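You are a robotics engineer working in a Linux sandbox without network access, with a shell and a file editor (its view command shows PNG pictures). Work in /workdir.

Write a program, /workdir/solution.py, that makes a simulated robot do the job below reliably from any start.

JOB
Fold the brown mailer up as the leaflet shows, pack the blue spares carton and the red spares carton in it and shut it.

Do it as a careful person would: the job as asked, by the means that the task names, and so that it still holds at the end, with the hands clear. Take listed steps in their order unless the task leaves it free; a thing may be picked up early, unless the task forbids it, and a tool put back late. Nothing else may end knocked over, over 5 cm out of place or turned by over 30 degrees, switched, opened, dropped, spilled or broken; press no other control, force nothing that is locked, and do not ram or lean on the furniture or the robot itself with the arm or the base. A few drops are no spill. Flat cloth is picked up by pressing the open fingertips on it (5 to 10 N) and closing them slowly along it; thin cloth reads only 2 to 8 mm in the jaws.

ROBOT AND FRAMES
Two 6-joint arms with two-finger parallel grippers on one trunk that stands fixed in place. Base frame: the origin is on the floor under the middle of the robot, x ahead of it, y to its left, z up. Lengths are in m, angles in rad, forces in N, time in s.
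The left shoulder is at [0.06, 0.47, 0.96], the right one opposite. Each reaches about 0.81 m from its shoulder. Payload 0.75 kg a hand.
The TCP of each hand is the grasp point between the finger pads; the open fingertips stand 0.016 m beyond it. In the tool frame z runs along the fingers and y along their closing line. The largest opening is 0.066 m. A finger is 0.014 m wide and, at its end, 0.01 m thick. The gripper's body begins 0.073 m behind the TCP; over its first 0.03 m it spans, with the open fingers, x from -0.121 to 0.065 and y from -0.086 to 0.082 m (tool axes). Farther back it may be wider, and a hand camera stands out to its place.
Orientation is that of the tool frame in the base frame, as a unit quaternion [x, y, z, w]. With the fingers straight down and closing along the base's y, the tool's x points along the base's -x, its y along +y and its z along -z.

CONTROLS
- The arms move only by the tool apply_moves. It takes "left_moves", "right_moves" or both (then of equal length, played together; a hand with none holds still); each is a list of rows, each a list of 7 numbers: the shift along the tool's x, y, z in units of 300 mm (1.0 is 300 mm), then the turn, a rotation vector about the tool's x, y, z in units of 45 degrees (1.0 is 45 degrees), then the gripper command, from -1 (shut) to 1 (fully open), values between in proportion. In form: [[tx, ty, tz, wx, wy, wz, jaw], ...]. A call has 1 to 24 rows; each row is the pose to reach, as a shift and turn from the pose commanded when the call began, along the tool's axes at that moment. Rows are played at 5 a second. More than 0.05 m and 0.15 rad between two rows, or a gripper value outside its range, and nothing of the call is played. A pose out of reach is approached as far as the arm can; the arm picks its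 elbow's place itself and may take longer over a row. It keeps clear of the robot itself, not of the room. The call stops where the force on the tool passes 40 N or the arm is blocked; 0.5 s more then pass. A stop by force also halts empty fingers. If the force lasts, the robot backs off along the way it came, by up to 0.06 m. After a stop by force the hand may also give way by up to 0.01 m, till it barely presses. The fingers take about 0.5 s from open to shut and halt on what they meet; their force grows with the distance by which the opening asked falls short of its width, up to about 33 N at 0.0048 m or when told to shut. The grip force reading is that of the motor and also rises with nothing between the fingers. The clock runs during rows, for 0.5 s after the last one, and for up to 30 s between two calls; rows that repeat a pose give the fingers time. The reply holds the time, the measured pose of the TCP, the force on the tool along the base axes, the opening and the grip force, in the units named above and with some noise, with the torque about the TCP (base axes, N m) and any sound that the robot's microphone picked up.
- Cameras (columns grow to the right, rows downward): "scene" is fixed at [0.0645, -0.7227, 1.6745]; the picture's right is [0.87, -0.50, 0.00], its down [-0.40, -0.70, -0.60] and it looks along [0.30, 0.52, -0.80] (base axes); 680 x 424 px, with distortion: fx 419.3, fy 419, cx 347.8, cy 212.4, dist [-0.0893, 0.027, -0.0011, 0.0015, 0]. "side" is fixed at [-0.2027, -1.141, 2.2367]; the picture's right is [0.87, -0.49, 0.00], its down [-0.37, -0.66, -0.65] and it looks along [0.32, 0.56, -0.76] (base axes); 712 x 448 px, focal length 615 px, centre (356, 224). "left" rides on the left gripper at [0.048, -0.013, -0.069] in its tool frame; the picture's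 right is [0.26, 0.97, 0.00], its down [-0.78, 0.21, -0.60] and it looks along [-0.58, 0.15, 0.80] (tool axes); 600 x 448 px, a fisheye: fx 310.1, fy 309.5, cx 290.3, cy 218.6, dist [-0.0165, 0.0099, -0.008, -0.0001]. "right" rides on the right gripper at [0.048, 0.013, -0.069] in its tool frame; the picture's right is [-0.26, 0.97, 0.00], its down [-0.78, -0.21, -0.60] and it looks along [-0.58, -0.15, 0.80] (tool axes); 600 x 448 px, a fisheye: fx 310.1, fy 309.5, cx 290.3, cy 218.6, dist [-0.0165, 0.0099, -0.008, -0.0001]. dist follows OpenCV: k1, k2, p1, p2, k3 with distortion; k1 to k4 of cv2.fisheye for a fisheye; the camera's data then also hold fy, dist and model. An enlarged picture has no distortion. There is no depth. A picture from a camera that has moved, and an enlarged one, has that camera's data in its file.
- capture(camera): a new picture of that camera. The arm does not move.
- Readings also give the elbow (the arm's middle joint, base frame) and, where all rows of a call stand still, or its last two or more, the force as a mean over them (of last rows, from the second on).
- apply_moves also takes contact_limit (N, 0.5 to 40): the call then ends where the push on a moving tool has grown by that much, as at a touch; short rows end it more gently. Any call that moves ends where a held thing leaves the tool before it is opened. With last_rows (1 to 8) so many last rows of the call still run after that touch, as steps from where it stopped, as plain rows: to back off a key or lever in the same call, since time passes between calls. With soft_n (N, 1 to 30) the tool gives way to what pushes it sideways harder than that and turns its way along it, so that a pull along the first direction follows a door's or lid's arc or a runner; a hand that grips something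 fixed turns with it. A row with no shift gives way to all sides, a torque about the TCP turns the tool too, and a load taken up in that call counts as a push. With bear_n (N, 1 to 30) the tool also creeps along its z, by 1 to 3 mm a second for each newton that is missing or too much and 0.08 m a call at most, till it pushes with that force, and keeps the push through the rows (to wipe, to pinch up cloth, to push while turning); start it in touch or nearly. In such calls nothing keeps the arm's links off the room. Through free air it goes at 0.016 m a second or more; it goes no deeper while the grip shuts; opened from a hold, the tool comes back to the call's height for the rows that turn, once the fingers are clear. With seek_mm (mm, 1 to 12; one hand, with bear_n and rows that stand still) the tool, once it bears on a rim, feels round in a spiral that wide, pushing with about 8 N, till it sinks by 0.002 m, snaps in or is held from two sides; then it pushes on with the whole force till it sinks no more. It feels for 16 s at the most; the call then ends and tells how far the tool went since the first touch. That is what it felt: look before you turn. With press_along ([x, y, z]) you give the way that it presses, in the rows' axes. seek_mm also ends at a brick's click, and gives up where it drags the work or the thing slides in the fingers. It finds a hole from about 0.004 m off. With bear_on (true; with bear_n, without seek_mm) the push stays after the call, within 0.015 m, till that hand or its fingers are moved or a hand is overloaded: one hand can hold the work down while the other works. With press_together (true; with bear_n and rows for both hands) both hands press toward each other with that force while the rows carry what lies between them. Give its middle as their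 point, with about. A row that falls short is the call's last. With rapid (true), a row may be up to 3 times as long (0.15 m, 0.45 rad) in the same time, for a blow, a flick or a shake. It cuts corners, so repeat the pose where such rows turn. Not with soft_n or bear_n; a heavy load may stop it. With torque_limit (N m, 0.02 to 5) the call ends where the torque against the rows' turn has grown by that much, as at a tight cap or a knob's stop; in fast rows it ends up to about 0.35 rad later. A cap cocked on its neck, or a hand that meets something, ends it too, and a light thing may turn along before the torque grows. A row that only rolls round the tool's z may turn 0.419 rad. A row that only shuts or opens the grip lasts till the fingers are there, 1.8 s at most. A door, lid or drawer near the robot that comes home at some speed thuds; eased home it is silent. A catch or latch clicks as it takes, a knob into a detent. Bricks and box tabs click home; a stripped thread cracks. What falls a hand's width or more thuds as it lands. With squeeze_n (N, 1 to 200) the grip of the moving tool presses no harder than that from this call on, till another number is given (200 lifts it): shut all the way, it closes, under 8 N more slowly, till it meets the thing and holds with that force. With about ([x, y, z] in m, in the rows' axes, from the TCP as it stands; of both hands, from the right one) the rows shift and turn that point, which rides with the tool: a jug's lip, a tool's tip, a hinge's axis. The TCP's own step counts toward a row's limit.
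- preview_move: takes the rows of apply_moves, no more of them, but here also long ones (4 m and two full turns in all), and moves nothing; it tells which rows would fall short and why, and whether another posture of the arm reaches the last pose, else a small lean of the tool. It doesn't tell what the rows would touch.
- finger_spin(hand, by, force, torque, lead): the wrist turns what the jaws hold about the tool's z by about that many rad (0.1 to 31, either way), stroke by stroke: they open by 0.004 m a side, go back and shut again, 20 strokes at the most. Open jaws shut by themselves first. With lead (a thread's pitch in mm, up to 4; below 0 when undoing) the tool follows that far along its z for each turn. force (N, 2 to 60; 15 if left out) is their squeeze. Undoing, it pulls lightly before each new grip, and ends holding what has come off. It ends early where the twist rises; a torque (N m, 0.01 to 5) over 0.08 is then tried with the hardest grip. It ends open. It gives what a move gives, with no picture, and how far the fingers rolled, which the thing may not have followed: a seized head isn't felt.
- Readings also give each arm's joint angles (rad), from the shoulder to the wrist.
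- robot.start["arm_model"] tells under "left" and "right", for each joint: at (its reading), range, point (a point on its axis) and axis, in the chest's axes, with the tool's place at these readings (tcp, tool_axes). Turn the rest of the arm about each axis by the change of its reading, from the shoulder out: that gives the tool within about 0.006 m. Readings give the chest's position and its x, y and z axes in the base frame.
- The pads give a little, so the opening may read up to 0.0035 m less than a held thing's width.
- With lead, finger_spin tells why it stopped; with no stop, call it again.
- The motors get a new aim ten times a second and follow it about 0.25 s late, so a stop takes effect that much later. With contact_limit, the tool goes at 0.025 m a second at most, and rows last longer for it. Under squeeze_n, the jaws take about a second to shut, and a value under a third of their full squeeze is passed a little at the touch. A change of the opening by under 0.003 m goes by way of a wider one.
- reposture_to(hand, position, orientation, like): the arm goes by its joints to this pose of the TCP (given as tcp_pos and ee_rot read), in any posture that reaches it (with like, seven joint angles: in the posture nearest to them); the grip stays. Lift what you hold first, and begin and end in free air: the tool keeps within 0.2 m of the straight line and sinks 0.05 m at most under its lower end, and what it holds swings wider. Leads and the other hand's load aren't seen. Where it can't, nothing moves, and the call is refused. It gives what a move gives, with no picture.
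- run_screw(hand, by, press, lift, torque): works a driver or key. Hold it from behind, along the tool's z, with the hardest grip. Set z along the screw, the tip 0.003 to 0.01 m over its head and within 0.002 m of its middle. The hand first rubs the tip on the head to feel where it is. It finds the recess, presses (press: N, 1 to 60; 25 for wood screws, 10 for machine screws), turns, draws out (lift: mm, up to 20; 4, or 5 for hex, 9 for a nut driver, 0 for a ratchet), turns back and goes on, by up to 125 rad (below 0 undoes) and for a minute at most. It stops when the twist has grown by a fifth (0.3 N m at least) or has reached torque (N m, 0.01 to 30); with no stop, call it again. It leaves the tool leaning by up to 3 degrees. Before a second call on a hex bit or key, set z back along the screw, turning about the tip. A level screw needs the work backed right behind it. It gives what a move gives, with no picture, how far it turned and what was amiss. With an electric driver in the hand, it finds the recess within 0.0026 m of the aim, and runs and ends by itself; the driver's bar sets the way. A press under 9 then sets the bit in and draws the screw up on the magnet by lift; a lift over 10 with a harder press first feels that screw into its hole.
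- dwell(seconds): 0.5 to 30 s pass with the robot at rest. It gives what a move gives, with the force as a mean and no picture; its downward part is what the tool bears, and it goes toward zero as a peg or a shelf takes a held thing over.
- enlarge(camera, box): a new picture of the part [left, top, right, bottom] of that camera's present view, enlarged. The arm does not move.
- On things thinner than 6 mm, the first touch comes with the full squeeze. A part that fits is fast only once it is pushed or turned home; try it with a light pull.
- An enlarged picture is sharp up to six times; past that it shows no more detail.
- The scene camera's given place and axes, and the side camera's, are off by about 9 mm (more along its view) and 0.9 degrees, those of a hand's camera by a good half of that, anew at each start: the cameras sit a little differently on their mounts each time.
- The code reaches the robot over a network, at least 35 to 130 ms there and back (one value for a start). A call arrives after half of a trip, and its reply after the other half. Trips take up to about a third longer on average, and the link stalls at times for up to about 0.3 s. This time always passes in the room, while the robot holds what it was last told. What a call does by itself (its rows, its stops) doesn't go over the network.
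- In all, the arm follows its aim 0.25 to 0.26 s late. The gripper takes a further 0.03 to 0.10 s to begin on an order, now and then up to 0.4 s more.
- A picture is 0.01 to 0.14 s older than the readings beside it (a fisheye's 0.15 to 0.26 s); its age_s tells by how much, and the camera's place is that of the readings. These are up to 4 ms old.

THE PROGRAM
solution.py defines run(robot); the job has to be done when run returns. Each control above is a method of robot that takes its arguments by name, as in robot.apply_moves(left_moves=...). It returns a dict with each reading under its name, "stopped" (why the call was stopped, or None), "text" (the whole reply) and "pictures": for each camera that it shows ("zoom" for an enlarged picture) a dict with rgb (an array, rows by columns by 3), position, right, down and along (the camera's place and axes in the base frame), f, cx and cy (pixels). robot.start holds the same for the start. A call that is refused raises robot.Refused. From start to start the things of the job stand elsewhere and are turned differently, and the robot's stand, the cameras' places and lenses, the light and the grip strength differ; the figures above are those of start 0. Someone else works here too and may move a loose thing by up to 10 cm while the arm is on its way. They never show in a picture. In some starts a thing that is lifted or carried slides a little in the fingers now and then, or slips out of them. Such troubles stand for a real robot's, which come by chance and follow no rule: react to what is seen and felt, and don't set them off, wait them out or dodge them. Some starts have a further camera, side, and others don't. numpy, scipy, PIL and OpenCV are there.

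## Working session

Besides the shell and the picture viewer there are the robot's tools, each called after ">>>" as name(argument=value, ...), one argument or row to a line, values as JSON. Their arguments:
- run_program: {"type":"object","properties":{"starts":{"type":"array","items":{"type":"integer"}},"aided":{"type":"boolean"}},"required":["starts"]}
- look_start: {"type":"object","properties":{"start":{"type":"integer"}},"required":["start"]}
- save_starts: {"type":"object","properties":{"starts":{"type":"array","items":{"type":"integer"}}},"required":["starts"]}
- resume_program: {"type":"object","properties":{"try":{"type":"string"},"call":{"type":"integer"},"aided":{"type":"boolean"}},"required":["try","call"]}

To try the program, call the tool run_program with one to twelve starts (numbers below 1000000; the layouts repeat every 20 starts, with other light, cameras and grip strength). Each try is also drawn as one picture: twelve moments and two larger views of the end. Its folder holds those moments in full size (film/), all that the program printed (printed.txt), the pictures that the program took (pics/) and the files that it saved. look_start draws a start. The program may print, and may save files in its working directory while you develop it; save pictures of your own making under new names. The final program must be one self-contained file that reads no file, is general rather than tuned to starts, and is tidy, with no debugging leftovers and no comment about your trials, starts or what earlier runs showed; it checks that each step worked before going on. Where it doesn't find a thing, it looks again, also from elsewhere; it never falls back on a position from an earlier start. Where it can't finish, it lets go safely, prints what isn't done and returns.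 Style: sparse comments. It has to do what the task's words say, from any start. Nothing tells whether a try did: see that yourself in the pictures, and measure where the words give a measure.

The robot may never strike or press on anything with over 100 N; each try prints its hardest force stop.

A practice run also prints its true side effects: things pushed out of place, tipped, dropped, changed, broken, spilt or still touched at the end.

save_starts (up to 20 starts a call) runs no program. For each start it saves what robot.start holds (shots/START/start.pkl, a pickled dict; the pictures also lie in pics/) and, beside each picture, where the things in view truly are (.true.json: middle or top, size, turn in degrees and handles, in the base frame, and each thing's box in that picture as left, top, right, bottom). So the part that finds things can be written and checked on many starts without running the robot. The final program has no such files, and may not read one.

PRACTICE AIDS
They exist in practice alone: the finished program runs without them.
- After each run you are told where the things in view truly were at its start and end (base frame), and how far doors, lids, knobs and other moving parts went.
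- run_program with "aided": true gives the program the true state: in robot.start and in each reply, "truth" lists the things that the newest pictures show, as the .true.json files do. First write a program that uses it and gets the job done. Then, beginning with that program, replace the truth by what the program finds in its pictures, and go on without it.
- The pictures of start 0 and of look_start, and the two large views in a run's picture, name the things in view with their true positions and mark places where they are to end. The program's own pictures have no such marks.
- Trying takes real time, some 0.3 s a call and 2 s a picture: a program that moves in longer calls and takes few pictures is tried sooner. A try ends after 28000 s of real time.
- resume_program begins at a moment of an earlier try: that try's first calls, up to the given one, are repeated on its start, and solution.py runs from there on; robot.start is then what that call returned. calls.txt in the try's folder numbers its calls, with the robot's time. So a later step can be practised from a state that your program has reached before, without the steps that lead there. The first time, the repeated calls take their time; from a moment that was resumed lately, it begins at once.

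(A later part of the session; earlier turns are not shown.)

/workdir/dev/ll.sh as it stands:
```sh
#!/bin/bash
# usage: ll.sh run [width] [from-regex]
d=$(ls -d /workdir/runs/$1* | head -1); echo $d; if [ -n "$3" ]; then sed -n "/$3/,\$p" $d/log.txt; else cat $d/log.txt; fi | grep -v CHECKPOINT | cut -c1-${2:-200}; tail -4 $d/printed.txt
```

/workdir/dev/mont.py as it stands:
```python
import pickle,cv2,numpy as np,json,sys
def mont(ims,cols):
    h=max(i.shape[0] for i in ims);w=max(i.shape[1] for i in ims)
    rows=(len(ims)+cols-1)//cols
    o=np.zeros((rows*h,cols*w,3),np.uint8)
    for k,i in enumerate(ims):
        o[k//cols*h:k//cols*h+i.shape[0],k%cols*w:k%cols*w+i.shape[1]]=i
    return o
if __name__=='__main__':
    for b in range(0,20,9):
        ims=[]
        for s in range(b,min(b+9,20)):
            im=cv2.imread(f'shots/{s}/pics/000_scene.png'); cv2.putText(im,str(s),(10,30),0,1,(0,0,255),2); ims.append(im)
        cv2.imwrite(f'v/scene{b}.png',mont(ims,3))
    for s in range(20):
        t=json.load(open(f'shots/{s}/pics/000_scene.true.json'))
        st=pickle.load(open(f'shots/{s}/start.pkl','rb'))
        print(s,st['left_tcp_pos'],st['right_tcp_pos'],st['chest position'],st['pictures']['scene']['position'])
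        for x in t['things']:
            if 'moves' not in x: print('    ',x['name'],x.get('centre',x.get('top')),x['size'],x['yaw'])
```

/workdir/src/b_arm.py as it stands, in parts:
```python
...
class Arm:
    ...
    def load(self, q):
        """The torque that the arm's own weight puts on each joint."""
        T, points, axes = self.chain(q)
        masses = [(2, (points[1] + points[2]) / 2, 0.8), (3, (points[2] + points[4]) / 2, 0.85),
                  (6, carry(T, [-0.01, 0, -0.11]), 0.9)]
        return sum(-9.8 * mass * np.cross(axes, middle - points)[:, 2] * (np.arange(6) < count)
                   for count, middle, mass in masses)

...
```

```bash
cd /workdir; dev/ll.sh 063_start0 150 '== get_ready' | head -150
```

```text
/workdir/runs/063_start0
== get_ready
## o001 27 OK 0.99 at [397, 146, 20] moved [0, 0, 0]  err -3 3 0 
   c002 blue True  [543.0, -167.0, 92.0] true (array([ 540., -163.,  748.]), 89.0, 0)
   c003 red True  [568.0, -3.0, 159.0] true (array([564.,  -1., 748.]), 158.0, 0)
== start_back
   c004 blue True  [543.0, -167.0, 92.0] true (array([ 540., -163.,  748.]), 89.0, 0)
   c005 red True  [568.0, -3.0, 159.0] true (array([564.,  -1., 748.]), 158.0, 0)
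 > drag [355.0, 135.0, 349.1]
## o006 36 OK 0.99 at [359, 135, 19] moved [4, 0, -1]  err -3 3 0 
## o007 39 OK 0.99 at [360, 136, 19] moved [0, 1, 0]  err -3 3 0 
 > lift_lid
   w007 touch l [269.9, 40.5, 0.7] e [-0.0, 0.5, 0.2] w 0.0 g 23.3   | box err -3 3 0.2 tilt 0
   w008 stroke l [119.2, 35.8, 196.0] e [-3.8, -2.9, -0.7] w 0.0 g 23.6 B=11 Lid=2  | box err -3 3 0.2 tilt 0
## o009 47 OK 0.98 at [360, 137, 19] moved [0, 1, 0]  err -3 3 0 B=11
 > lift_lid
   w009 touch l [265.1, 37.1, 31.4] e [-4.4, -2.9, -0.7] w 0.0 g 25.7 B=11 Lid=2  | box err -3 3 0.2 tilt 0
   w010 stroke l [117.8, 36.0, 181.4] e [-2.5, -2.7, -0.2] w 0.0 g 25.4 B=62 Lid=15 T=3  | box err -3 3 0.2 tilt 0
## o011 55 OK 0.95 at [360, 137, 19] moved [0, 0, 0]  err -3 3 0 B=26 Lid=4
== raise_front
## o012 59 OK 0.96 at [360, 137, 19] moved [0, 0, 0]  err -3 3 0 B=26 Lid=5
   c013 blue True  [543.0, -168.0, 92.0] true (array([ 540., -163.,  748.]), 89.0, 0)
   c014 red True  [568.0, -3.0, 157.0] true (array([564.,  -1., 748.]), 158.0, 0)
 > drag [385.0, 125.0, 349.1]
## o015 68 OK 0.99 at [382, 129, 20] moved [-3, 4, 0]  err -3 3 -0 B=24 Lid=4
## o016 72 OK 1.00 at [382, 129, 20] moved [0, 0, 0]  err -3 3 -0 B=23 Lid=5
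 > lift_front
   w016 touch r [-117.0, -44.2, 1.4] e [0.9, -1.2, 1.0] w 0.0 g 24.6 B=24 Lid=4  | box err -3 2 0.8 tilt 0
   w017 stroke r [-83.5, -46.8, 53.7] e [-0.2, -3.8, -1.1] w 0.0 g 24.2 B=24 F=63 Lid=4  | box err -0 2 1.8 tilt 0
## o018 82 OK 0.99 at [385, 128, 22] moved [3, -1, 1]  err -3 3 0 B=23 F=28 Lid=6
 > fold_front 146 8
   w018 touch r [-67.8, -69.3, 13.3] e [1.4, -2.6, -1.8] w 65.9 g 1.1 B=24 F=30 Lid=4  | box err -3 2 0.4 tilt 0
   w019 stroke r [-2.4, -69.8, 28.9] e [1.2, -9.3, -2.3] w 27.6 g 3.8 B=24 F=148 Lid=4 lFE=-33 rFE=-33  | box err -2 3 0.4 tilt 0
## o020 94 OK 0.64 at [387, 128, 22] moved [1, 0, 0]  err -4 3 -0 B=22 F=88 Lid=6 lFE=0(-15) rFE=0(-15)
== raise_back
## o021 99 OK 0.50 at [389, 129, 22] moved [3, 1, 0]  err -1 3 0 TILT24 F=97(87) lFE=-3(-15) rFE=-2(-15)
## o022 103 BAD 0.42 at [389, 129, 22] moved [0, 0, 0]  err -6 2 0 B=0(23) F=97(87) lFE=-3(-15) rFE=-2(-15)
## o023 106 OK 0.95 at [386, 128, 22] moved [-3, -1, 0]  err -3 3 0 B=23 F=88 Lid=3 T=19 lFE=-17 rFE=-16
 > fold_back 155 6
   w024 fold back l [14.3, -9.1, 33.3] e [-0.8, -3.4, 9.4] w 0.0 g 25.8 B=146 F=88 Lid=5 lBE=-22 rBE=-22 rFE=-16  | box err -3 3 0.1 tilt 0
## o025 115 OK 0.81 at [384, 128, 23] moved [-2, 0, 1]  err -3 3 0 B=86 F=88 Lid=3 T=25 lBE=-9 lFE=-17 rBE=-9 rFE=-16
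== turn_in_ears
 > fold_ear back 1 158 3
   w026 ear l [32.4, 104.8, 27.8] e [-0.6, 0.3, 0.5] w 0.1 g 25.5 B=85 lBE=72 lFE=-16 rBE=-8 rFE=-16  | box err -3 3 0.5 tilt 1
   w027 ear l [49.7, 66.3, 32.3] e [9.3, 6.2, -0.3] w 0.1 g 25.9 B=75 Lid=4 lBE=158 lFE=-16 lW=3 rBE=-8 rFE=-16  | box err 4 4 -1.5 tilt 1
   detour left [357.7, 287.6, 867.1]
   detour left [300.0, 308.6, 914.6]
## o028 125 OK 0.87 at [392, 129, 20] moved [7, 1, -2]  err -4 3 1 B=76 F=88 Lid=3 T=4 lBE=91 lFE=-17 rBE=-9 rFE=-15
 > fold_ear front 1 158 3
   TEXT 126 left hand out of reach, approached as far as the arm can: row 19 (row 19: the arm would meet the robot's body; short by 0.025 m and 0.0 ra
   TEXT 128 left hand out of reach, approached as far as the arm can: row 8 (row 8: the arm would meet the robot's body; short by 0.006 m and 0.0 rad)
   w029 ear l [-80.7, 143.8, 51.1] e [0.1, -0.1, 0.0] w 0.0 g 26.0 F=88 lBE=92 lFE=-16 rBE=-8 rFE=-16  | box err -4 3 0.6 tilt 0
   w030 ear l [-44.7, 53.8, 35.4] e [-5.1, -5.7, 2.2] w 0.0 g 26.0 B=76 F=106 lBE=91 lFE=3 rBE=-8 rFE=-16  | box err 13 4 -3.4 tilt 0
## o031 138 OK 0.84 at [411, 131, 16] moved [19, 2, -4]  err -3 4 0 B=75 F=94(87) Lid=5 lBE=91 lFE=6(2) rBE=-8 rFE=-18
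## o032 143 OK 0.72 at [411, 132, 16] moved [0, 1, 0]  err -4 3 0 B=76 F=94 Lid=4 lBE=91 rBE=-8 rFE=-20(-15)
   c033 blue True  [543.0, -173.0, 94.0] true (array([ 540., -163.,  748.]), 89.0, 0)
   c034 red True  [568.0, -3.0, 157.0] true (array([564.,  -1., 748.]), 158.0, 0)
 > drag [370.0, 60.0, 0.0]
## o035 151 OK 0.78 at [379, 67, 2] moved [9, 7, 2]  err -3 4 1 B=75 F=88 Lid=4 T=-3 lBE=91 rBE=-8 rFE=-16
## o036 155 OK 0.83 at [379, 67, 2] moved [0, 0, 0]  err -3 4 1 B=75 F=88 Lid=4 lBE=91 rBE=-9 rFE=-15
 > fold_ear front 1 158 3
   w037 ear l [-32.9, 98.6, 28.8] e [-0.7, -0.0, 0.7] w 0.0 g 26.2 F=79 lBE=91 lFE=85 rBE=-8 rFE=-16  | box err -3 4 0.8 tilt 0
   w038 ear l [-41.7, 57.7, 33.2] e [-2.1, -1.8, -0.0] w 0.0 g 25.7 B=75 F=74 lBE=91 lFE=168 rBE=-8 rFE=-16  | box err -3 4 0.8 tilt 0
## o039 165 OK 0.84 at [379, 67, 2] moved [0, 0, 0]  err -3 4 1 B=75 F=72 Lid=4 T=-3 lBE=91 lFE=97 rBE=-9 rFE=-16
## o040 170 OK 0.86 at [379, 68, 2] moved [0, 1, 0]  err -3 3 1 B=75 F=72 Lid=3 lBE=92 lFE=97 rBE=-8 rFE=-16
## o041 174 OK 0.87 at [380, 68, 2] moved [0, 0, 0]  err -4 3 1 B=75 F=73 Lid=3 lBE=93 lFE=99 rBE=-8 rFE=-17
 > fold_ear back -1 158 3
   w042 ear r [32.3, -101.9, 29.0] e [-2.3, 1.9, 0.7] w 0.1 g 23.6 B=82 lBE=91 lFE=97 rBE=77 rFE=-16  | box err -4 3 -0.3 tilt 0
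   w043 ear r [50.3, -68.6, 32.0] e [9.9, -8.5, -0.5] w 0.1 g 23.5 B=72 Lid=4 lBE=91 lFE=97 rBE=162 rFE=-16  | box err 2 4 1.7 tilt 1
## o044 184 OK 0.89 at [385, 69, 4] moved [6, 1, 2]  err -3 3 0 B=73 F=73 Lid=5 lBE=93 lFE=99 rBE=93 rFE=-17
 > fold_ear front -1 158 3
   w045 ear r [-32.5, -110.1, 29.2] e [2.0, -1.5, -0.1] w 0.0 g 26.3 F=80 lBE=91 lFE=97 rBE=94 rFE=64  | box err -3 2 0.2 tilt 1
   w046 ear r [-43.4, -57.3, 31.2] e [-3.8, 2.3, -2.0] w 0.0 g 25.9 B=73 F=73 lBE=91 lFE=97 rBE=94 rFE=172  | box err -3 2 0.2 tilt 0
## o047 194 OK 0.81 at [385, 69, 4] moved [0, 0, 0]  err -3 2 0 B=73 F=73 Lid=4 lBE=93 lFE=99 rBE=93 rFE=99
== square_ends
 > right_wall back -1
   detour right [378.5, -131.9, 914.6]
   detour right [478.7, -60.4, 863.8]
   w048 right r [63.4, -81.1, 38.8] e [2.1, -1.6, -0.9] w 0.0 g 24.2 B=88 lBE=91 lFE=97 rBE=94 rFE=100  | box err -3 2 0.3 tilt 2
   detour right [478.7, -60.4, 863.8]
   detour right [377.9, -131.9, 914.6]
## o049 202 OK 0.81 at [385, 69, 4] moved [0, 0, 0]  err -3 2 0 B=86 F=73 Lid=4 lBE=96(91) lFE=99 rBE=92 rFE=99
 > right_wall front -1
   w050 right r [-60.5, -84.3, 33.0] e [0.4, -2.7, -3.4] w 0.0 g 23.6 F=93 lBE=91 lFE=97 rBE=94 rFE=100  | box err -3 2 0.4 tilt 1
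## o051 209 OK 0.81 at [386, 69, 4] moved [0, 0, 0]  err -4 2 0 B=86 F=89 Lid=4 lBE=96(91) lFE=99 rBE=92 rFE=100
== lock_right
## o052 214 OK 0.85 at [385, 68, 4] moved [0, 0, 0]  err -3 3 0 B=86 F=88 Lid=4 lBE=92 lFE=98 rBE=93 rFE=100
   c053 blue True  [542.0, -167.0, 88.0] true (array([ 540., -163.,  748.]), 89.0, 0)
   c054 red True  [568.0, -6.0, 157.0] true (array([564.,  -1., 748.]), 158.0, 0)
 > drag [370.0, 60.0, 0.0]
## o055 222 OK 0.84 at [371, 61, 1] moved [1, 1, 1]  err -3 3 0 B=84 F=88 Lid=4 lBE=91 lFE=98 rBE=93 rFE=100
## o056 226 OK 0.82 at [372, 61, 1] moved [1, 0, 0]  err -3 2 0 B=83 F=89 Lid=3 lBE=93 lFE=98 rBE=93 rFE=100
 > lift_side -1
   w056 touch r [-22.5, -223.5, 0.9] e [-0.5, -0.6, 0.4] w 0.0 g 25.4 B=84 F=88 Lid=4 lBE=91 lFE=97 rFE=100  | box err -3 2 0.5 tilt 0
   w057 stroke r [-23.0, -166.8, 100.3] e [-1.0, -1.7, -1.0] w 0.0 g 25.5 B=84 F=88 Lid=4 lBE=91 lFE=97 rFE=100 rI=14 rO=42 rTp=18  | box err -3 2 0.5
## o058 234 OK 0.81 at [372, 60, 0] moved [0, 0, 0]  err -3 3 1 B=84 F=89 Lid=3 lBE=94 lFE=98 rBE=93 rFE=100 rO=17 rTp=5
 > roll_side -1
   w059 outer up r [-12.3, -105.8, 82.5] e [-3.1, -2.7, -3.3] w 41.5 g 0.0 B=84 F=88 lBE=91 lFE=97 rBE=94 rFE=100 rI=12 rO=91 rTp=22  | box err -3 3 0
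   w060 over r [-8.4, -75.5, 57.7] e [-0.3, -1.6, -2.9] w 41.7 g 0.0 B=84 F=88 Lid=4 lBE=91 lFE=97 rBE=94 rFE=100 rI=9 rO=91 rTp=81  | box err -3 3 0.
 > pinch_side -1
   w061 astride r [-15.1, -83.6, 21.5] e [-1.1, 1.4, -0.5] w 21.5 g 11.4 B=84 F=88 Lid=4 lBE=91 lFE=97 rBE=92 rFE=92 rI=74 rO=90 rTp=88  | box err -7 
   TEXT 245 stopped in row 3 (right hand): the held thing left the tool; the commanded pose is now the measured one
   TEXT 248 heard: click | stopped in row 11 (right hand): the held thing left the tool; the commanded pose is now the measured one
   w062 pinch r [-15.7, -91.4, 7.8] e [-1.7, -1.7, -5.2] w 10.7 g 1.2 B=84 F=88 Lid=4 lBE=91 lFE=97 rBE=89 rFE=89 rI=97 rO=90 rTp=82  | box err -6 2 -
## o063 257 OK 0.80 at [369, 60, 0] moved [-3, 0, 0]  err -3 3 -0 B=83 F=88 Lid=4 lBE=91 lFE=96
== lock_left
## o064 261 OK 0.78 at [369, 61, 0] moved [0, 1, 0]  err -2 3 0 B=83 F=89 Lid=5 T=-3 lBE=90 lFE=97
 > lift_side 1
   w064 touch l [-22.8, 230.4, 0.6] e [-0.8, 7.5, 0.1] w 0.1 g 25.5 B=84 F=88 Lid=4 lFE=97 rBE=89 rFE=89 rI=97 rO=90 rTp=82  | box err -2 3 0.3 tilt 0
   w065 stroke l [-23.9, 161.5, 103.8] e [-1.9, -3.6, 2.6] w 0.1 g 25.6 B=84 F=88 lFE=97 lO=12 rBE=89 rFE=89 rI=97 rO=90 rTp=82  | box err -3 3 0.3 ti
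## o066 269 OK 0.79 at [369, 61, 0] moved [0, 0, 0]  err -2 3 0 B=83 F=89 Lid=5 lBE=90 lFE=97 lI=-3 lO=13
 > roll_side 1
   w067 outer up l [-12.3, 105.5, 87.1] e [-2.5, -2.5, -0.7] w 41.7 g 0.2 B=84 F=88 lFE=97 lI=12 lO=76 lTp=46 rBE=89 rFE=89 rI=97 rO=90 rTp=82  | box 
   w068 over l [-11.0, 74.1, 58.1] e [-2.9, 0.2, -2.5] w 42.0 g 0.1 B=84 F=88 lBE=92 lFE=97 lI=11 lO=91 lTp=79 rBE=89 rFE=89 rI=97 rO=90 rTp=82  | box
 > pinch_side 1
   w069 astride l [-14.4, 81.6, 23.3] e [-0.4, -3.4, 1.3] w 21.4 g 8.9 B=84 F=88 Lid=4 lBE=91 lFE=90 lI=73 lO=90 lTp=90 rI=97 rTp=82  | box err -5 1 0
   TEXT 280 stopped in row 4 (left hand): the held thing left the tool; the commanded pose is now the measured one
   TEXT 283 stopped in row 5 (left hand): the held thing left the tool; the commanded pose is now the measured one
   TEXT 286 heard: click
   w070 pinch l [-16.9, 93.5, 8.3] e [-2.9, 3.7, -4.7] w 10.6 g 1.5 B=84 F=88 Lid=4 lBE=89 lFE=90 lI=99 lO=90 lTp=82 rI=97 rTp=82  | box err -6 6 0.2 
## o071 292 OK 0.79 at [366, 61, 0] moved [-2, 0, 0]  err -2 4 0 B=84 F=88 Lid=4 T=-3
== pack
   c072 blue True  [542.0, -167.0, 88.0] true (array([ 540., -163.,  748.]), 89.0, 0)
   c073 red True  [569.0, -6.0, 157.0] true (array([564.,  -1., 748.]), 158.0, 0)
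 > shift [350.0, 70.0, 785.4]
## o074 301 OK 0.77 at [352, 67, 44] moved [2, -3, -1]  err -2 4 0 B=84 F=89 Lid=4
 > stow blue 1.54 32
   c075 blue True  [543.0, -166.0, 88.0] true (array([ 540., -163.,  748.]), 89.0, 0)
   w076 grasp b[541 -163 749 88 t0] r[564 -1 748 158 t0] r [-22.2, -300.7, 2.7] e [-1.1, -1.0, -2.3] w 38.2 g 33.2 Lid=4 lBE=89 lO=90 lTp=81 rFE=89 rO
   w077 carry b[322 89 755 43 t0] r[564 -1 748 158 t0] r [-6.4, 32.0, 9.0] e [-1.1, -0.0, -1.0] w 38.2 g 33.3 B=84 F=88 Lid=4 lBE=89 lFE=89 lI=98 lO=9
   c078 blue False true (array([322.,  89., 751.]), 43.0, 0)
 > find_carton blue
   c079 blue True in [2.0, 68.0, 176.0] true (array([322.,  89., 751.]), 43.0, 0)
## o080 322 OK 0.78 at [353, 67, 43] moved [0, 0, 0]  err -3 4 1 B=85 F=88 Lid=3
 > slide red -1 50 [550.0, -50.0]
   c081 red True  [568.0, -3.0, 158.0] true (array([564.,  -1., 748.]), 158.0, 0)
   w082 slid b[322 89 751 43 t0] r[559 -20 748 157 t0] r [61.6, -226.3, 15.9] e [-5.3, -4.9, -6.6] w 0.0 g 25.8 Lid=4 lBE=89 lO=90 lTp=81 rBE=89 rFE=8
   c083 red True  [563.0, -22.0, 157.0] true (array([559., -20., 748.]), 157.0, 0)
## o084 333 OK 0.74 at [352, 67, 44] moved [0, 0, 0]  err -2 4 0 B=85 F=89 Lid=3
 > slide red -1 -90 [490.0, -110.0]
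   c085 red True  [564.0, -22.0, 157.0] true (array([559., -20., 748.]), 157.0, 0)
   w086 slid b[322 89 751 43 t0] r[546 -36 748 157 t0] r [-26.6, -224.8, 10.2] e [-5.0, -1.5, -8.5] w 0.0 g 25.9 Lid=4 lBE=89 lO=90 lTp=81 rBE=89 rFE=
   c087 red True  [550.0, -39.0, 157.0] true (array([546., -36., 748.]), 157.0, 0)
## o088 346 OK 0.74 at [352, 67, 44] moved [0, 0, 0]  err -2 4 0 B=84 F=88 Lid=3
 > slide red -1 -90 [490.0, -110.0]
   c089 red True  [551.0, -40.0, 157.0] true (array([546., -36., 748.]), 157.0, 0)
   w090 slid b[322 89 751 43 t0] r[533 -53 748 159 t0] r [-26.6, -224.7, 11.4] e [-5.0, -1.3, -7.3] w 0.0 g 24.0 Lid=4 lBE=89 lO=90 lTp=81 rBE=89 rFE=
   c091 red True  [537.0, -56.0, 159.0] true (array([533., -53., 748.]), 159.0, 0)
## o092 359 OK 0.75 at [352, 67, 43] moved [0, 0, 0]  err -2 4 1 B=84 F=89 Lid=3
 > slide red -1 -50 [490.0, -110.0]
```

```bash
cd /workdir; grep -h -A4 -E '^ > slide' runs/06*/log.txt | grep -E '^ > slide|slid |^   c[0-9]' | cut -c1-135; cat dev/dry.py; cat dev/grip.py | head -40
```

```text
 > slide blue -1 0 [430.0, -110.1]
   c066 blue True  [628.0, -109.0, 157.0] true (array([ 625., -107.,  748.]), 157.0, 0)
   w067 slid b[422 -106 748 169 t0] r[312 81 751 44 t0] r [-58.4, -181.5, 18.1] e [0.2, 4.4, 0.1] w 0.3 g 25.6 B=86 F=88 Lid=5 lI=97 lO
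   c068 blue True  [425.0, -108.0, 169.0] true (array([ 422., -107.,  748.]), 169.0, 0)
 > slide red -1 50 [550.0, -50.0]
   c081 red True  [568.0, -3.0, 158.0] true (array([564.,  -1., 748.]), 158.0, 0)
   w082 slid b[322 89 751 43 t0] r[559 -20 748 157 t0] r [61.6, -226.3, 15.9] e [-5.3, -4.9, -6.6] w 0.0 g 25.8 Lid=4 lBE=89 lO=90 lTp=
   c083 red True  [563.0, -22.0, 157.0] true (array([559., -20., 748.]), 157.0, 0)
 > slide red -1 -90 [490.0, -110.0]
   c085 red True  [564.0, -22.0, 157.0] true (array([559., -20., 748.]), 157.0, 0)
   w086 slid b[322 89 751 43 t0] r[546 -36 748 157 t0] r [-26.6, -224.8, 10.2] e [-5.0, -1.5, -8.5] w 0.0 g 25.9 Lid=4 lBE=89 lO=90 lTp
   c087 red True  [550.0, -39.0, 157.0] true (array([546., -36., 748.]), 157.0, 0)
 > slide red -1 -90 [490.0, -110.0]
   c089 red True  [551.0, -40.0, 157.0] true (array([546., -36., 748.]), 157.0, 0)
   w090 slid b[322 89 751 43 t0] r[533 -53 748 159 t0] r [-26.6, -224.7, 11.4] e [-5.0, -1.3, -7.3] w 0.0 g 24.0 Lid=4 lBE=89 lO=90 lTp
   c091 red True  [537.0, -56.0, 159.0] true (array([533., -53., 748.]), 159.0, 0)
 > slide red -1 -50 [490.0, -110.0]
   c093 red True  [537.0, -56.0, 159.0] true (array([533., -53., 748.]), 159.0, 0)
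   w094 slid b[322 89 751 43 t0] r[519 -70 748 159 t0] r [-28.4, -227.0, 10.6] e [-7.2, -3.6, -8.3] w 0.2 g 26.5 Lid=4 lBE=89 lO=90 lTp
   c095 red True  [523.0, -72.0, 159.0] true (array([519., -70., 748.]), 159.0, 0)
 > slide blue -1 0 [480.0, -165.7]
   c004 blue True  [423.0, -166.0, 269.0] true (array([ 423., -163.,  748.]), -91.0, 0)
   w005 slid b[482 -163 748 -95 t0] r[667 -187 748 58 t0] r [166.3, -192.1, 16.6] e [1.3, -1.9, -1.4] w 0.0 g 24.4   | box err -1 3 0.3
   c006 blue True  [482.0, -167.0, 265.0] true (array([ 482., -163.,  748.]), -95.0, 0)
 > slide blue -1 0 [610.0, -80.0]
   c004 blue True  [561.0, -27.0, 117.0] true (array([564., -21., 748.]), 117.0, 0)
   w005 slid b[619 -76 748 111 t0] r[545 -152 748 12 t0] r [-269.5, 2.7, 19.2] e [-3.5, 0.5, -2.2] w 0.1 g 26.0   | box err 2 5 0.4 til
   c006 blue True  [616.0, -82.0, 111.0] true (array([619., -76., 748.]), 111.0, 0)
 > slide blue -1 0 [490.0, -146.4]
   c004 blue True  [402.0, -140.0, 325.0] true (array([ 406., -142.,  748.]), -35.0, 0)
   w005 slid b[495 -151 748 -42 t0] r[627 -76 748 154 t0] r [-60.1, -312.4, 17.6] e [-0.2, -2.0, -0.4] w 0.1 g 20.0   | box err 5 -2 -0
   c006 blue True  [490.0, -147.0, 318.0] true (array([ 495., -150.,  748.]), -42.0, 0)
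 > slide blue -1 0 [620.0, -12.2]
   c022 blue True  [377.0, -136.0, 68.0] true (array([ 379., -137.,  748.]), 68.0, 0)
   w023 slid b[628 -7 748 60 t0] r[558 -118 748 -135 t0] r [199.5, -223.4, 23.5] e [2.2, 0.2, 0.4] w 0.1 g 25.3   | box err 37 13 24.6 
   c024 blue True  [621.0, 18.0, 240.0] true (array([628.,  -7., 748.]), 60.0, 0)
 > slide blue 1 0 [640.0, 30.0]
   c012 blue True  [653.0, 117.0, 162.0] true (array([654., 114., 748.]), 162.0, 0)
   w013 slid b[643 32 748 155 t0] r[640 -74 748 78 t0] l [340.1, -85.5, 22.4] e [-5.2, -8.3, -0.7] w 0.0 g 21.1   | box err 3 -0 -0.2 t
   c014 blue True  [648.0, 32.0, 157.0] true (array([643.,  32., 748.]), 155.0, 0)
"""dry run of solution.py: reach, wrist posture, clearances. usage: dry.py [x y yaw]"""
import os,sys,pickle; os.chdir('/workdir/v')
exec(open('/workdir/solution.py').read()); exec(open('/workdir/dev/grip.py').read())
DRY=True
_g=np.mgrid[-110:262:4,-218:219:4].reshape(2,-1).T/1000; _g=np.column_stack([_g,np.zeros(len(_g))]); _o=PATTERN.panel_at(_g)
CP=np.vstack([_g[_o>=0],PATTERN.points]); CO=np.r_[_o[_o>=0],PATTERN.owners]
def boxdist(P,b):
    lo=np.array(b[0::2]); hi=np.array(b[1::2]); d=np.maximum(lo-P,P-hi)
    return np.where((d<0).all(1),d.max(1),np.linalg.norm(np.maximum(d,0),axis=1))
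def boxpts(b,n=5): return np.stack(np.meshgrid(*[np.linspace(b[2*k],b[2*k+1],max(2,int((b[2*k+1]-b[2*k])/12)+2)) for k in range(3)]),-1).reshape(-1,3)
def parts(jaw): return {**DBODY,**dfingers((jaw+1)*33)}
def nm(n): return n if isinstance(n,str) else NAME[n[1]][0]+'.'+n[0]
def card_gap(j,T,jaw,angles=None,which=None):
    poses=PATTERN.fold(j.base,j.angles if angles is None else angles); M=poses[CO]; P=np.einsum('nij,nj->ni',M[:,:3,:3],CP)+M[:,:3,3]
    Q=carry(inverse(T),P)*1000; out=[]
    for n,b in parts(jaw).items():
        if which and not which(n): continue
        d=boxdist(Q,b); k=d.argmin(); out.append((round(d[k]-1.5),n,nm(PATTERN.names[CO[k]])))
    return min(out)
def hh_gap(Ta,ja,Tb,jb):
    P=np.vstack([boxpts(b) for b in parts(ja).values()]); Q=carry(inverse(Tb)@Ta,P/1000)*1000
    return min((round(boxdist(Q,b).min()),n) for n,b in parts(jb).items())
def play(j,rows,**o):
    n=max(len(r) for r in rows.values()); hh=(999,); rep={}
    for k in range(n):
        cur={s:(j.arm[s].trace[min(k,len(j.arm[s].trace)-1)] if s in rows and j.arm[s].trace else (j.arm[s].q,j.arm[s].jaw)) for s in SIDES}
        T={s:j.arm[s].forward(cur[s][0]+j.arm[s].offsets) for s in SIDES}
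        hh=min(hh,hh_gap(T[LEFT],cur[LEFT][1],T[RIGHT],cur[RIGHT][1]))
        for s in rows:
            P=carry(T[s],np.vstack([boxpts(b) for b in DBODY.values()])/1000)
            rep.setdefault(s,[]).append((cur[s][0],card_gap(j,T[s],cur[s][1],which=lambda n:n in DBODY),card_gap(j,T[s],cur[s][1],which=lambda n:n not in DBODY),P[:,2].min()-j.table,np.min(P[P[:,2]<.85,0],initial=.99)))
    txt=''
    for s,r in rep.items():
        Q=np.degrees([x[0] for x in r]); a=j.arm[s]
        txt+=' | %s ->%s q3>%d q4 %d..%d q5>%d q6 %d..%d body%s fing%s z%d x%.2f'%(NAME[s][0],((inverse(j.base)@a.aim)[:3,3]*1000).round().astype(int).tolist(),Q[:,2].min(),Q[:,3].min(),Q[:,3].max(),np.abs(Q[:,4]).min(),Q[:,5].min(),Q[:,5].max(),min(x[1] for x in r),min(x[2] for x in r),min(x[3] for x in r)*1000,min(x[4] for x in r))
        a.sent=rows[s][-1][0] if rows[s][-1] else a.sent; a.joints=a.q.copy(); a.reading=a.forward(a.q); a.width=(a.jaw+1)*.033; a.trace=[]
    print('%2d hh%d'%(n,hh[0])+txt.replace("'",'').replace(', ',',')); j.reply={'stopped':None,'text':''}; return True
_rows=Arm.rows; _cmd=Arm.command
def command(a,q):
    a.trace=getattr(a,'trace',[])+[(q,a.jaw)]; return _cmd(a,q)
Arm.command=command; Arm.trace=[]; Hands.play=play; Hands.settle=lambda *a,**k:None
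def jump(j,side,tip,like=None):
    a=j.arm[side]; q0=a.q; q,m=a.solve(tip,a.q if like is None else like); assert m<.002,'jump out of reach'
    for k in range(1,11): a.command(q0+(q-q0)*k/10)
    a.aim=tip; a.astray=False; play(j,{side:[0]*10})
Hands.jump=jump
def sweep(j,side,key,lo,hi):
    a=j.arm[side]; T=a.forward(a.q+a.offsets)
    print('   sweep',NAME[side],key,min((card_gap(j,T,a.jaw,{**j.angles,KEYS[key]:x},lambda n:n in DBODY),x) for x in range(lo,hi+1,4)),min((card_gap(j,T,a.jaw,{**j.angles,KEYS[key]:x},lambda n:n not in DBODY and not n.endswith('0')),x) for x in range(lo,hi+1,4)))
def _no(*a,**k): pass
watch=hand=st=sa=save=loc=snap=_no
log=lambda *a:print('   #',*a)
_load=load
def load(robot,cls,run,name):
    j=_load(robot,cls,run,name)
    if len(sys.argv)>3: j.place=np.array([float(sys.argv[1]),float(sys.argv[2]),np.radians(float(sys.argv[3]))])
    return j
class Fake:
    start=pickle.load(open('/workdir/shots/19/start.pkl','rb')); Refused=Exception
if __name__=='__main__': run(Fake())
# boxes in tool frame (mm, TCP origin): x0,x1,y0,y1,z0,z1
DBODY={'rail':(-32,32,-86,86,-100,-73),'mid':(-36,36,-35,35,-125,-73),'bigcam':(-121,-68,-24,24,-135,-88),'arm':(-70,-30,-14,14,-130,-100),'smallcam':(38,65,-22,22,-92,-66),'wrist':(-22,22,-28,28,-215,-125)}
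def dfingers(w):
    out={}
    for s in(1,-1):
        for k,(z0,z1,hx,t) in enumerate([(0,16,7,10),(-20,0,11,14),(-42,-20,17,21),(-73,-42,25,28)]):
            y=sorted([s*w/2,s*(w/2+t)]); out['f%d%d'%(s,k)]=(-hx,hx,*y,z0,z1)
    return out
```

```bash
cd /workdir; python3 - <<'E'
import json,glob
for s in range(20):
    T={}
    for f in glob.glob('/workdir/shots/%d/**/*.true.json'%s,recursive=True):
        d=json.load(open(f)); d=d if isinstance(d,list) else d.get('things',d)
        for t in d: T[t['name']]=t
    o=[]
    for n,t in T.items():
        if n.startswith('brown mailer '): continue
        c=t.get('centre',t.get('top'))
        o.append('%s(%.2f,%.2f,%.2f;%s;%s)'%(n.split()[0][:6]+n.split()[-1][:4],*c,'' if 'carton' in n or 'mailer' in n else 'x'.join('%.0f'%(v*100) for v in t.get('size',[])),t.get('yaw')))
    print(s,' '.join(o))
E
```

```text
0 brownmail(0.39,0.15,0.74;;-70.0) bluecart(0.54,-0.16,0.75;;89.0) redcart(0.56,-0.00,0.75;;158.0)
1 brownmail(0.39,0.20,0.74;;-85.0) bluecart(0.55,-0.17,0.75;;-113.0) redcart(0.55,-0.03,0.75;;107.0) wingjig(0.54,-0.62,0.76;37x19x5;-90.0)
2 brownmail(0.35,0.13,0.74;;-55.0) bluecart(0.42,-0.15,0.75;;30.0) redcart(0.58,-0.14,0.75;;97.0)
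3 brownmail(0.45,0.16,0.74;;-71.0) bluecart(0.41,-0.14,0.75;;-35.0) redcart(0.63,-0.08,0.75;;154.0) wingjig(0.54,-0.67,0.76;37x19x5;-90.0) sprucespar(0.72,-0.67,0.76;29x1x1;-90.0)
4 brownmail(0.32,0.09,0.74;;-91.0) bluecart(0.46,-0.13,0.75;;98.0) redcart(0.53,-0.17,0.75;;-59.0) fifthrib(0.46,-0.37,0.76;0x10x2;0.0) thirdrib(0.49,-0.37,0.76;0x12x2;0.0) seventrib(0.52,-0.38,0.76;0x8x2;0.0)
5 brownmail(0.34,0.09,0.74;;-92.0) bluecart(0.58,-0.12,0.75;;-164.0) redcart(0.49,-0.10,0.75;;35.0)
6 brownmail(0.43,0.15,0.74;;55.0) bluecart(0.38,-0.14,0.75;;68.0) redcart(0.56,-0.12,0.75;;-135.0) wingjig(0.54,-0.67,0.76;37x19x5;-90.0) foldedt-sh(0.39,0.49,0.77;22x24x2;-89.0)
7 brownmail(0.31,0.06,0.74;;-84.0) bluecart(0.46,-0.13,0.75;;41.0) redcart(0.56,-0.12,0.75;;-5.0) fifthrib(0.46,-0.37,0.76;0x10x2;0.0)
8 brownmail(0.35,0.13,0.74;;-118.0) bluecart(0.65,0.11,0.75;;162.0) redcart(0.64,-0.07,0.75;;78.0) wingjig(0.54,-0.57,0.76;37x19x5;-90.0)
9 brownmail(0.37,0.09,0.74;;-108.0) bluecart(0.49,-0.15,0.75;;97.0) redcart(0.57,-0.14,0.75;;19.0) wingjig(0.54,-0.67,0.76;37x19x5;-90.0)
10 brownmail(0.32,-0.00,0.74;;-104.0) bluecart(0.67,-0.16,0.75;;6.0) redcart(0.49,-0.20,0.75;;148.0)
11 brownmail(0.38,0.07,0.74;;-108.0) bluecart(0.42,-0.16,0.75;;-91.0) redcart(0.67,-0.19,0.75;;58.0) fifthrib(0.46,-0.37,0.76;0x10x2;0.0) thirdrib(0.49,-0.37,0.76;0x12x2;0.0) seventrib(0.52,-0.38,0.76;0x8x2;0.0) firstrib(0.56,-0.36,0.76;0x13x2;0.0) ribhold(0.56,-0.38,0.75;22x9x2;0.0) fourthrib(0.59,-0.37,0.76;0x11x2;0.0) sixthrib(0.62,-0.38,0.76;0x9x2;0.0) secondrib(0.65,-0.37,0.76;0x12x2;0.0)
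12 brownmail(0.40,0.21,0.74;;-94.0) bluecart(0.52,-0.10,0.75;;-101.0) redcart(0.57,0.00,0.75;;134.0) fifthrib(0.46,-0.32,0.76;0x10x2;0.0)
13 brownmail(0.32,0.03,0.74;;-78.0) bluecart(0.61,-0.04,0.75;;20.0) redcart(0.58,-0.14,0.75;;-134.0)
14 brownmail(0.39,0.07,0.74;;57.0) bluecart(0.56,-0.02,0.75;;117.0) redcart(0.55,-0.15,0.75;;12.0)
15 brownmail(0.35,0.13,0.74;;-119.0) bluecart(0.46,-0.10,0.75;;-68.0) redcart(0.61,-0.09,0.75;;-158.0)
16 brownmail(0.32,0.06,0.74;;-82.0) bluecart(0.68,-0.16,0.75;;-30.0) redcart(0.62,-0.05,0.75;;175.0) wingjig(0.54,-0.67,0.76;37x19x5;-90.0)
17 brownmail(0.37,0.01,0.74;;47.0) bluecart(0.59,-0.10,0.75;;-75.0) redcart(0.67,-0.18,0.75;;34.0)
18 brownmail(0.39,0.13,0.74;;-69.0) bluecart(0.57,-0.09,0.75;;69.0) redcart(0.68,-0.17,0.75;;50.0)
19 brownmail(0.35,0.01,0.74;;-65.0) bluecart(0.62,-0.11,0.75;;157.0) redcart(0.52,-0.14,0.75;;-38.0) fifthrib(0.46,-0.37,0.76;0x10x2;0.0) thirdrib(0.49,-0.37,0.76;0x12x2;0.0) seventrib(0.52,-0.38,0.76;0x8x2;0.0)
```

View /workdir/start0/pics/000_scene.png

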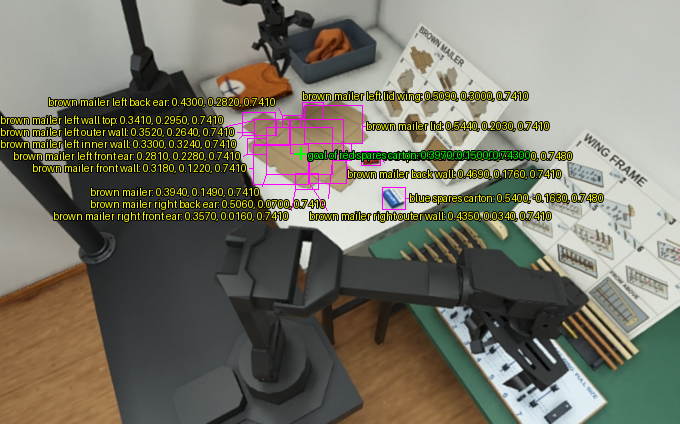

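```bash
cd /workdir; dev/ll.sh 063_start0 150 'c095' | head -70; cat dev/t27.py; cat dev/m.py
```

```text
/workdir/runs/063_start0
   c095 red True  [523.0, -72.0, 159.0] true (array([519., -70., 748.]), 159.0, 0)
## o096 371 OK 0.78 at [352, 67, 43] moved [0, 0, 0]  err -2 4 1 B=84 F=88 Lid=3
 > stow red 5.91 -32.0
   c097 red True  [517.0, -86.0, 339.0] true (array([519., -70., 748.]), 159.0, 0)
   c098 red True  [522.0, -72.0, 159.0] true (array([519., -70., 748.]), 159.0, 0)
 > find_carton red
   c099 red True  [522.0, -71.0, 159.0] true (array([519., -70., 748.]), 159.0, 0)
## o100 381 OK 0.76 at [353, 68, 43] moved [0, 0, 0]  err -3 3 1 B=84 F=88 Lid=3
 > stow red 5.91 -32.0
   c101 red True  [517.0, -86.0, 339.0] true (array([519., -70., 748.]), 159.0, 0)
   c102 red True  [522.0, -72.0, 159.0] true (array([519., -70., 748.]), 159.0, 0)
 > find_carton red
   c103 red True  [522.0, -72.0, 159.0] true (array([519., -70., 748.]), 159.0, 0)
## o104 391 OK 0.78 at [352, 68, 43] moved [0, 0, 0]  err -2 3 1 B=84 F=88 Lid=3
 > stow red 5.91 -32.0
   c105 red True  [523.0, -73.0, 159.0] true (array([519., -70., 748.]), 159.0, 0)
   w106 grasp b[322 89 751 43 t0] r[519 -70 749 158 t1] r [26.5, -221.0, 3.6] e [-1.1, -0.4, -1.4] w 34.2 g 33.0 Lid=4 lBE=89 lO=90 lTp=81 rBE=89 rFE=
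   w107 carry b[322 89 751 43 t0] r[364 41 752 -137 t1] r [-7.9, -32.5, 7.3] e [-2.5, -0.5, -2.7] w 34.2 g 33.0 B=84 F=88 Lid=4 lFE=89 lI=98 lO=90 rBE
   c108 red True in [-10.0, -32.0, 179.0] true (array([364.,  41., 751.]), -137.0, 0)
## o109 408 OK 0.75 at [352, 67, 43] moved [0, -1, 0]  err -2 4 1 B=84 F=88 Lid=3
== turn_in_wing
 > shift [375.0, 60.0, 139.6]
## o110 417 OK 0.74 at [374, 58, 8] moved [-1, -2, 0]  err -2 3 0 B=84 F=89 Lid=5 T=-4
## o111 421 OK 0.74 at [372, 57, 7] moved [-2, -1, 0]  err -2 4 1 B=83 F=89 Lid=5 T=-3
 > fold_wing 1
   w112 wing l [51.7, 110.3, 110.4] e [1.9, 0.9, 1.0] w 49.8 g 0.0 B=91 F=89 lBE=90 lFE=89 lI=98 lO=90 lTp=81 lW=43 rFE=89 rI=97 rO=90 rTp=82  | box e
   w113 wing l [46.2, 77.9, 114.6] e [2.5, 3.8, -0.6] w 49.7 g 0.2 B=91 F=90 Lid=5 lBE=90 lI=98 lO=90 lTp=81 lW=116 rFE=90 rI=97 rO=90 rTp=82  | box e
   w114 wing flat l [44.0, 59.1, 117.5] e [0.2, 5.1, -3.7] w 5.2 g 32.7 F=90 Lid=6 lBE=90 lI=98 lO=90 lTp=81 lW=172 rFE=90 rI=97 rO=90 rTp=82  | box e
## o115 435 BAD 0.44 at [372, 57, 7] moved [0, 0, 0]  err 0 1 -0 B=83(91) F=89 Lid=5 T=-3 lW=100
## o116 438 OK 0.68 at [374, 55, 6] moved [2, -1, -1]  err -2 3 1 B=91 F=90 Lid=5 lW=101
== shut
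   detour right [322.2, 38.4, 891.1]
   detour right [376.5, -145.8, 914.6]
## o117 443 OK 0.60 at [370, 54, 7] moved [-3, -1, 0]  err 2 4 0 B=87 F=95 Lid=9(5) lW=100
## o118 447 OK 0.63 at [372, 56, 6] moved [2, 1, -1]  err -4 2 1 B=87(91) F=98(89) Lid=12(4) T=-3 lW=100
 > fold_wing -1
   w119 wing r [51.3, -111.2, 113.1] e [2.4, -1.8, 3.8] w 49.6 g 0.1 B=91 F=89 lFE=89 lI=98 lO=90 lTp=81 rBE=90 rFE=89 rI=97 rO=90 rTp=82 rW=42  | box
   w120 wing r [45.8, -77.8, 114.8] e [3.1, -3.7, -0.2] w 49.9 g 0.0 B=91 F=89 Lid=5 lFE=90 lI=98 lO=90 lTp=81 rBE=90 rI=97 rO=90 rTp=82 rW=112  | box
   w121 wing flat r [44.7, -61.8, 117.1] e [2.0, -7.8, -4.0] w 4.9 g 32.8 F=89 Lid=7 lFE=90 lI=99 lO=90 lTp=81 rBE=90 rI=97 rO=90 rTp=82 rW=172  | box
## o122 460 OK 0.68 at [367, 63, 5] moved [-5, 7, -1]  err -2 5 1 B=90 F=103(89) Lid=37 T=4 lW=101 rW=172
 > tuck_in 1 118
   w123 tuck l [10.6, -29.5, 130.2] e [2.9, 2.3, 4.3] w 60.0 g 2.0 B=91 F=89 Lid=35 T=116 lTp=81 lW=100 rBE=90 rFE=89 rI=97 rO=90 rTp=82 rW=172  | box
    holder r [18.3, -60.3, 105.5] e [4.7, -6.3, -3.5] w 4.5 g 33.4 B=91 F=89 Lid=35 T=116 lTp=81 lW=100 rBE=90 rFE=89 rI=97 rO=90 rTp=82 rW=172  | box
   w124 in l [-9.7, -28.2, 87.7] e [2.0, -0.5, 3.1] w 60.0 g 2.4 B=91 F=89 Lid=66 T=116 lTp=81 lW=100 rBE=90 rFE=89 rI=97 rO=90 rTp=82 rW=172  | box e
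    holder r [1.4, -59.9, 81.2] e [7.2, -5.9, -3.2] w 4.2 g 33.4 B=91 F=89 Lid=66 T=116 lTp=81 lW=100 rBE=90 rFE=89 rI=97 rO=90 rTp=82 rW=172  | box e
## o125 471 OK 0.78 at [369, 68, 3] moved [3, 5, -2]  err -2 4 0 B=91 F=104(89) Lid=66 T=101(104) lW=100 rW=173
 > shut_lid 1
   w126 free l [-14.2, 3.1, 92.9] e [-0.8, -1.0, -0.4] w 0.0 g 24.2 B=91 F=84 Lid=66 T=100 lTp=81 lW=100 rBE=90 rFE=89 rI=97 rO=90 rTp=82 rW=103  | bo
   w127 free l [-14.5, 3.2, 92.3] e [-1.1, -0.8, -1.0] w 0.0 g 24.7 B=91 F=84 Lid=66 T=100 lBE=90 lFE=90 lI=99 lO=90 lTp=81 lW=100 rTp=82 rW=103  | bo
   w128 down l [-26.2, 5.2, 60.8] e [3.7, 1.3, -0.4] w 0.0 g 24.7 B=91 F=83 Lid=91 T=88 lBE=90 lFE=90 lI=99 lO=90 lTp=81 lW=100 rTp=82 rW=103  | box e
## o129 485 OK 0.66 at [360, 68, 3] moved [-9, 0, 0]  err -2 3 0 B=91 F=102 Lid=83 T=86 lW=101 rW=101
DONE t 1061.5 calls 485
import json,glob,pickle,sys,time,numpy as np
exec(''.join(open(f).read() for f in sorted(glob.glob('/workdir/src/[a-e]_*.py'))))
old=Sight.hue
def new(self,colour):
    red, green, blue = np.moveaxis(self.rgb, 2, 0)
    if colour == 'blue':
        return np.clip(((blue - red) / (blue + 15) - 0.12) / 0.22, 0, 1) * (blue - green > 0.15 * (blue - red))
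    return np.clip(((red - green) / (red + 15) - 0.14) / 0.22, 0, 1) * (green - blue < 0.25 * (red - green))
for f in sorted(glob.glob('/workdir/runs/%s*/c0*.pkl'%sys.argv[1])):
    S,c,place,table,ang,t=pickle.load(open(f,'rb')); poses=PATTERN.fold(flat_pose(*place,table),ang); o=f[-8:-4]+' '+c
    for h in(old,new):
        Sight.hue=h; ss=[]
        for l,p in S: x=Sight(l); x.pose=p; ss.append(x)
        sh,pl=max((seek_carton(x,c,table,poses) for x in ss),key=lambda a:a[0])
        o+=' | %.2f '%sh+(str(np.round(np.r_[(pl[:2]-t['centre'][:2])*1000,(np.degrees(pl[2])-t['yaw']+90)%180-90])) if pl is not None else '')
    print(o)
import sys,glob,os; sys.path.insert(0,'/workdir/dev')
from mont import *
# usage: m.py run cols scale names...
run=sys.argv[1]
d=sorted(glob.glob('/workdir/runs/*'))[-1] if run=='-' else sorted(glob.glob('/workdir/runs/%s*'%run))[0]
cols=int(sys.argv[2]); sc=float(sys.argv[3]); ims=[]
for n in sys.argv[4:]:
    for f in sorted(glob.glob(d+'/'+n+'.png')):
        im=cv2.imread(f); im=cv2.resize(im,None,fx=sc,fy=sc,interpolation=cv2.INTER_AREA)
        cv2.putText(im,os.path.basename(f)[:-4],(4,16),0,0.55,(0,0,255),2); ims.append(im)
cv2.imwrite('/workdir/v/m.png',mont(ims,cols)); print(d,len(ims))
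```

```bash
cd /workdir; python3 dev/m.py 063_start0 3 0.75 c078 c097 c105 o118l o125l o129l
```

```text
/workdir/runs/063_start0 5
```

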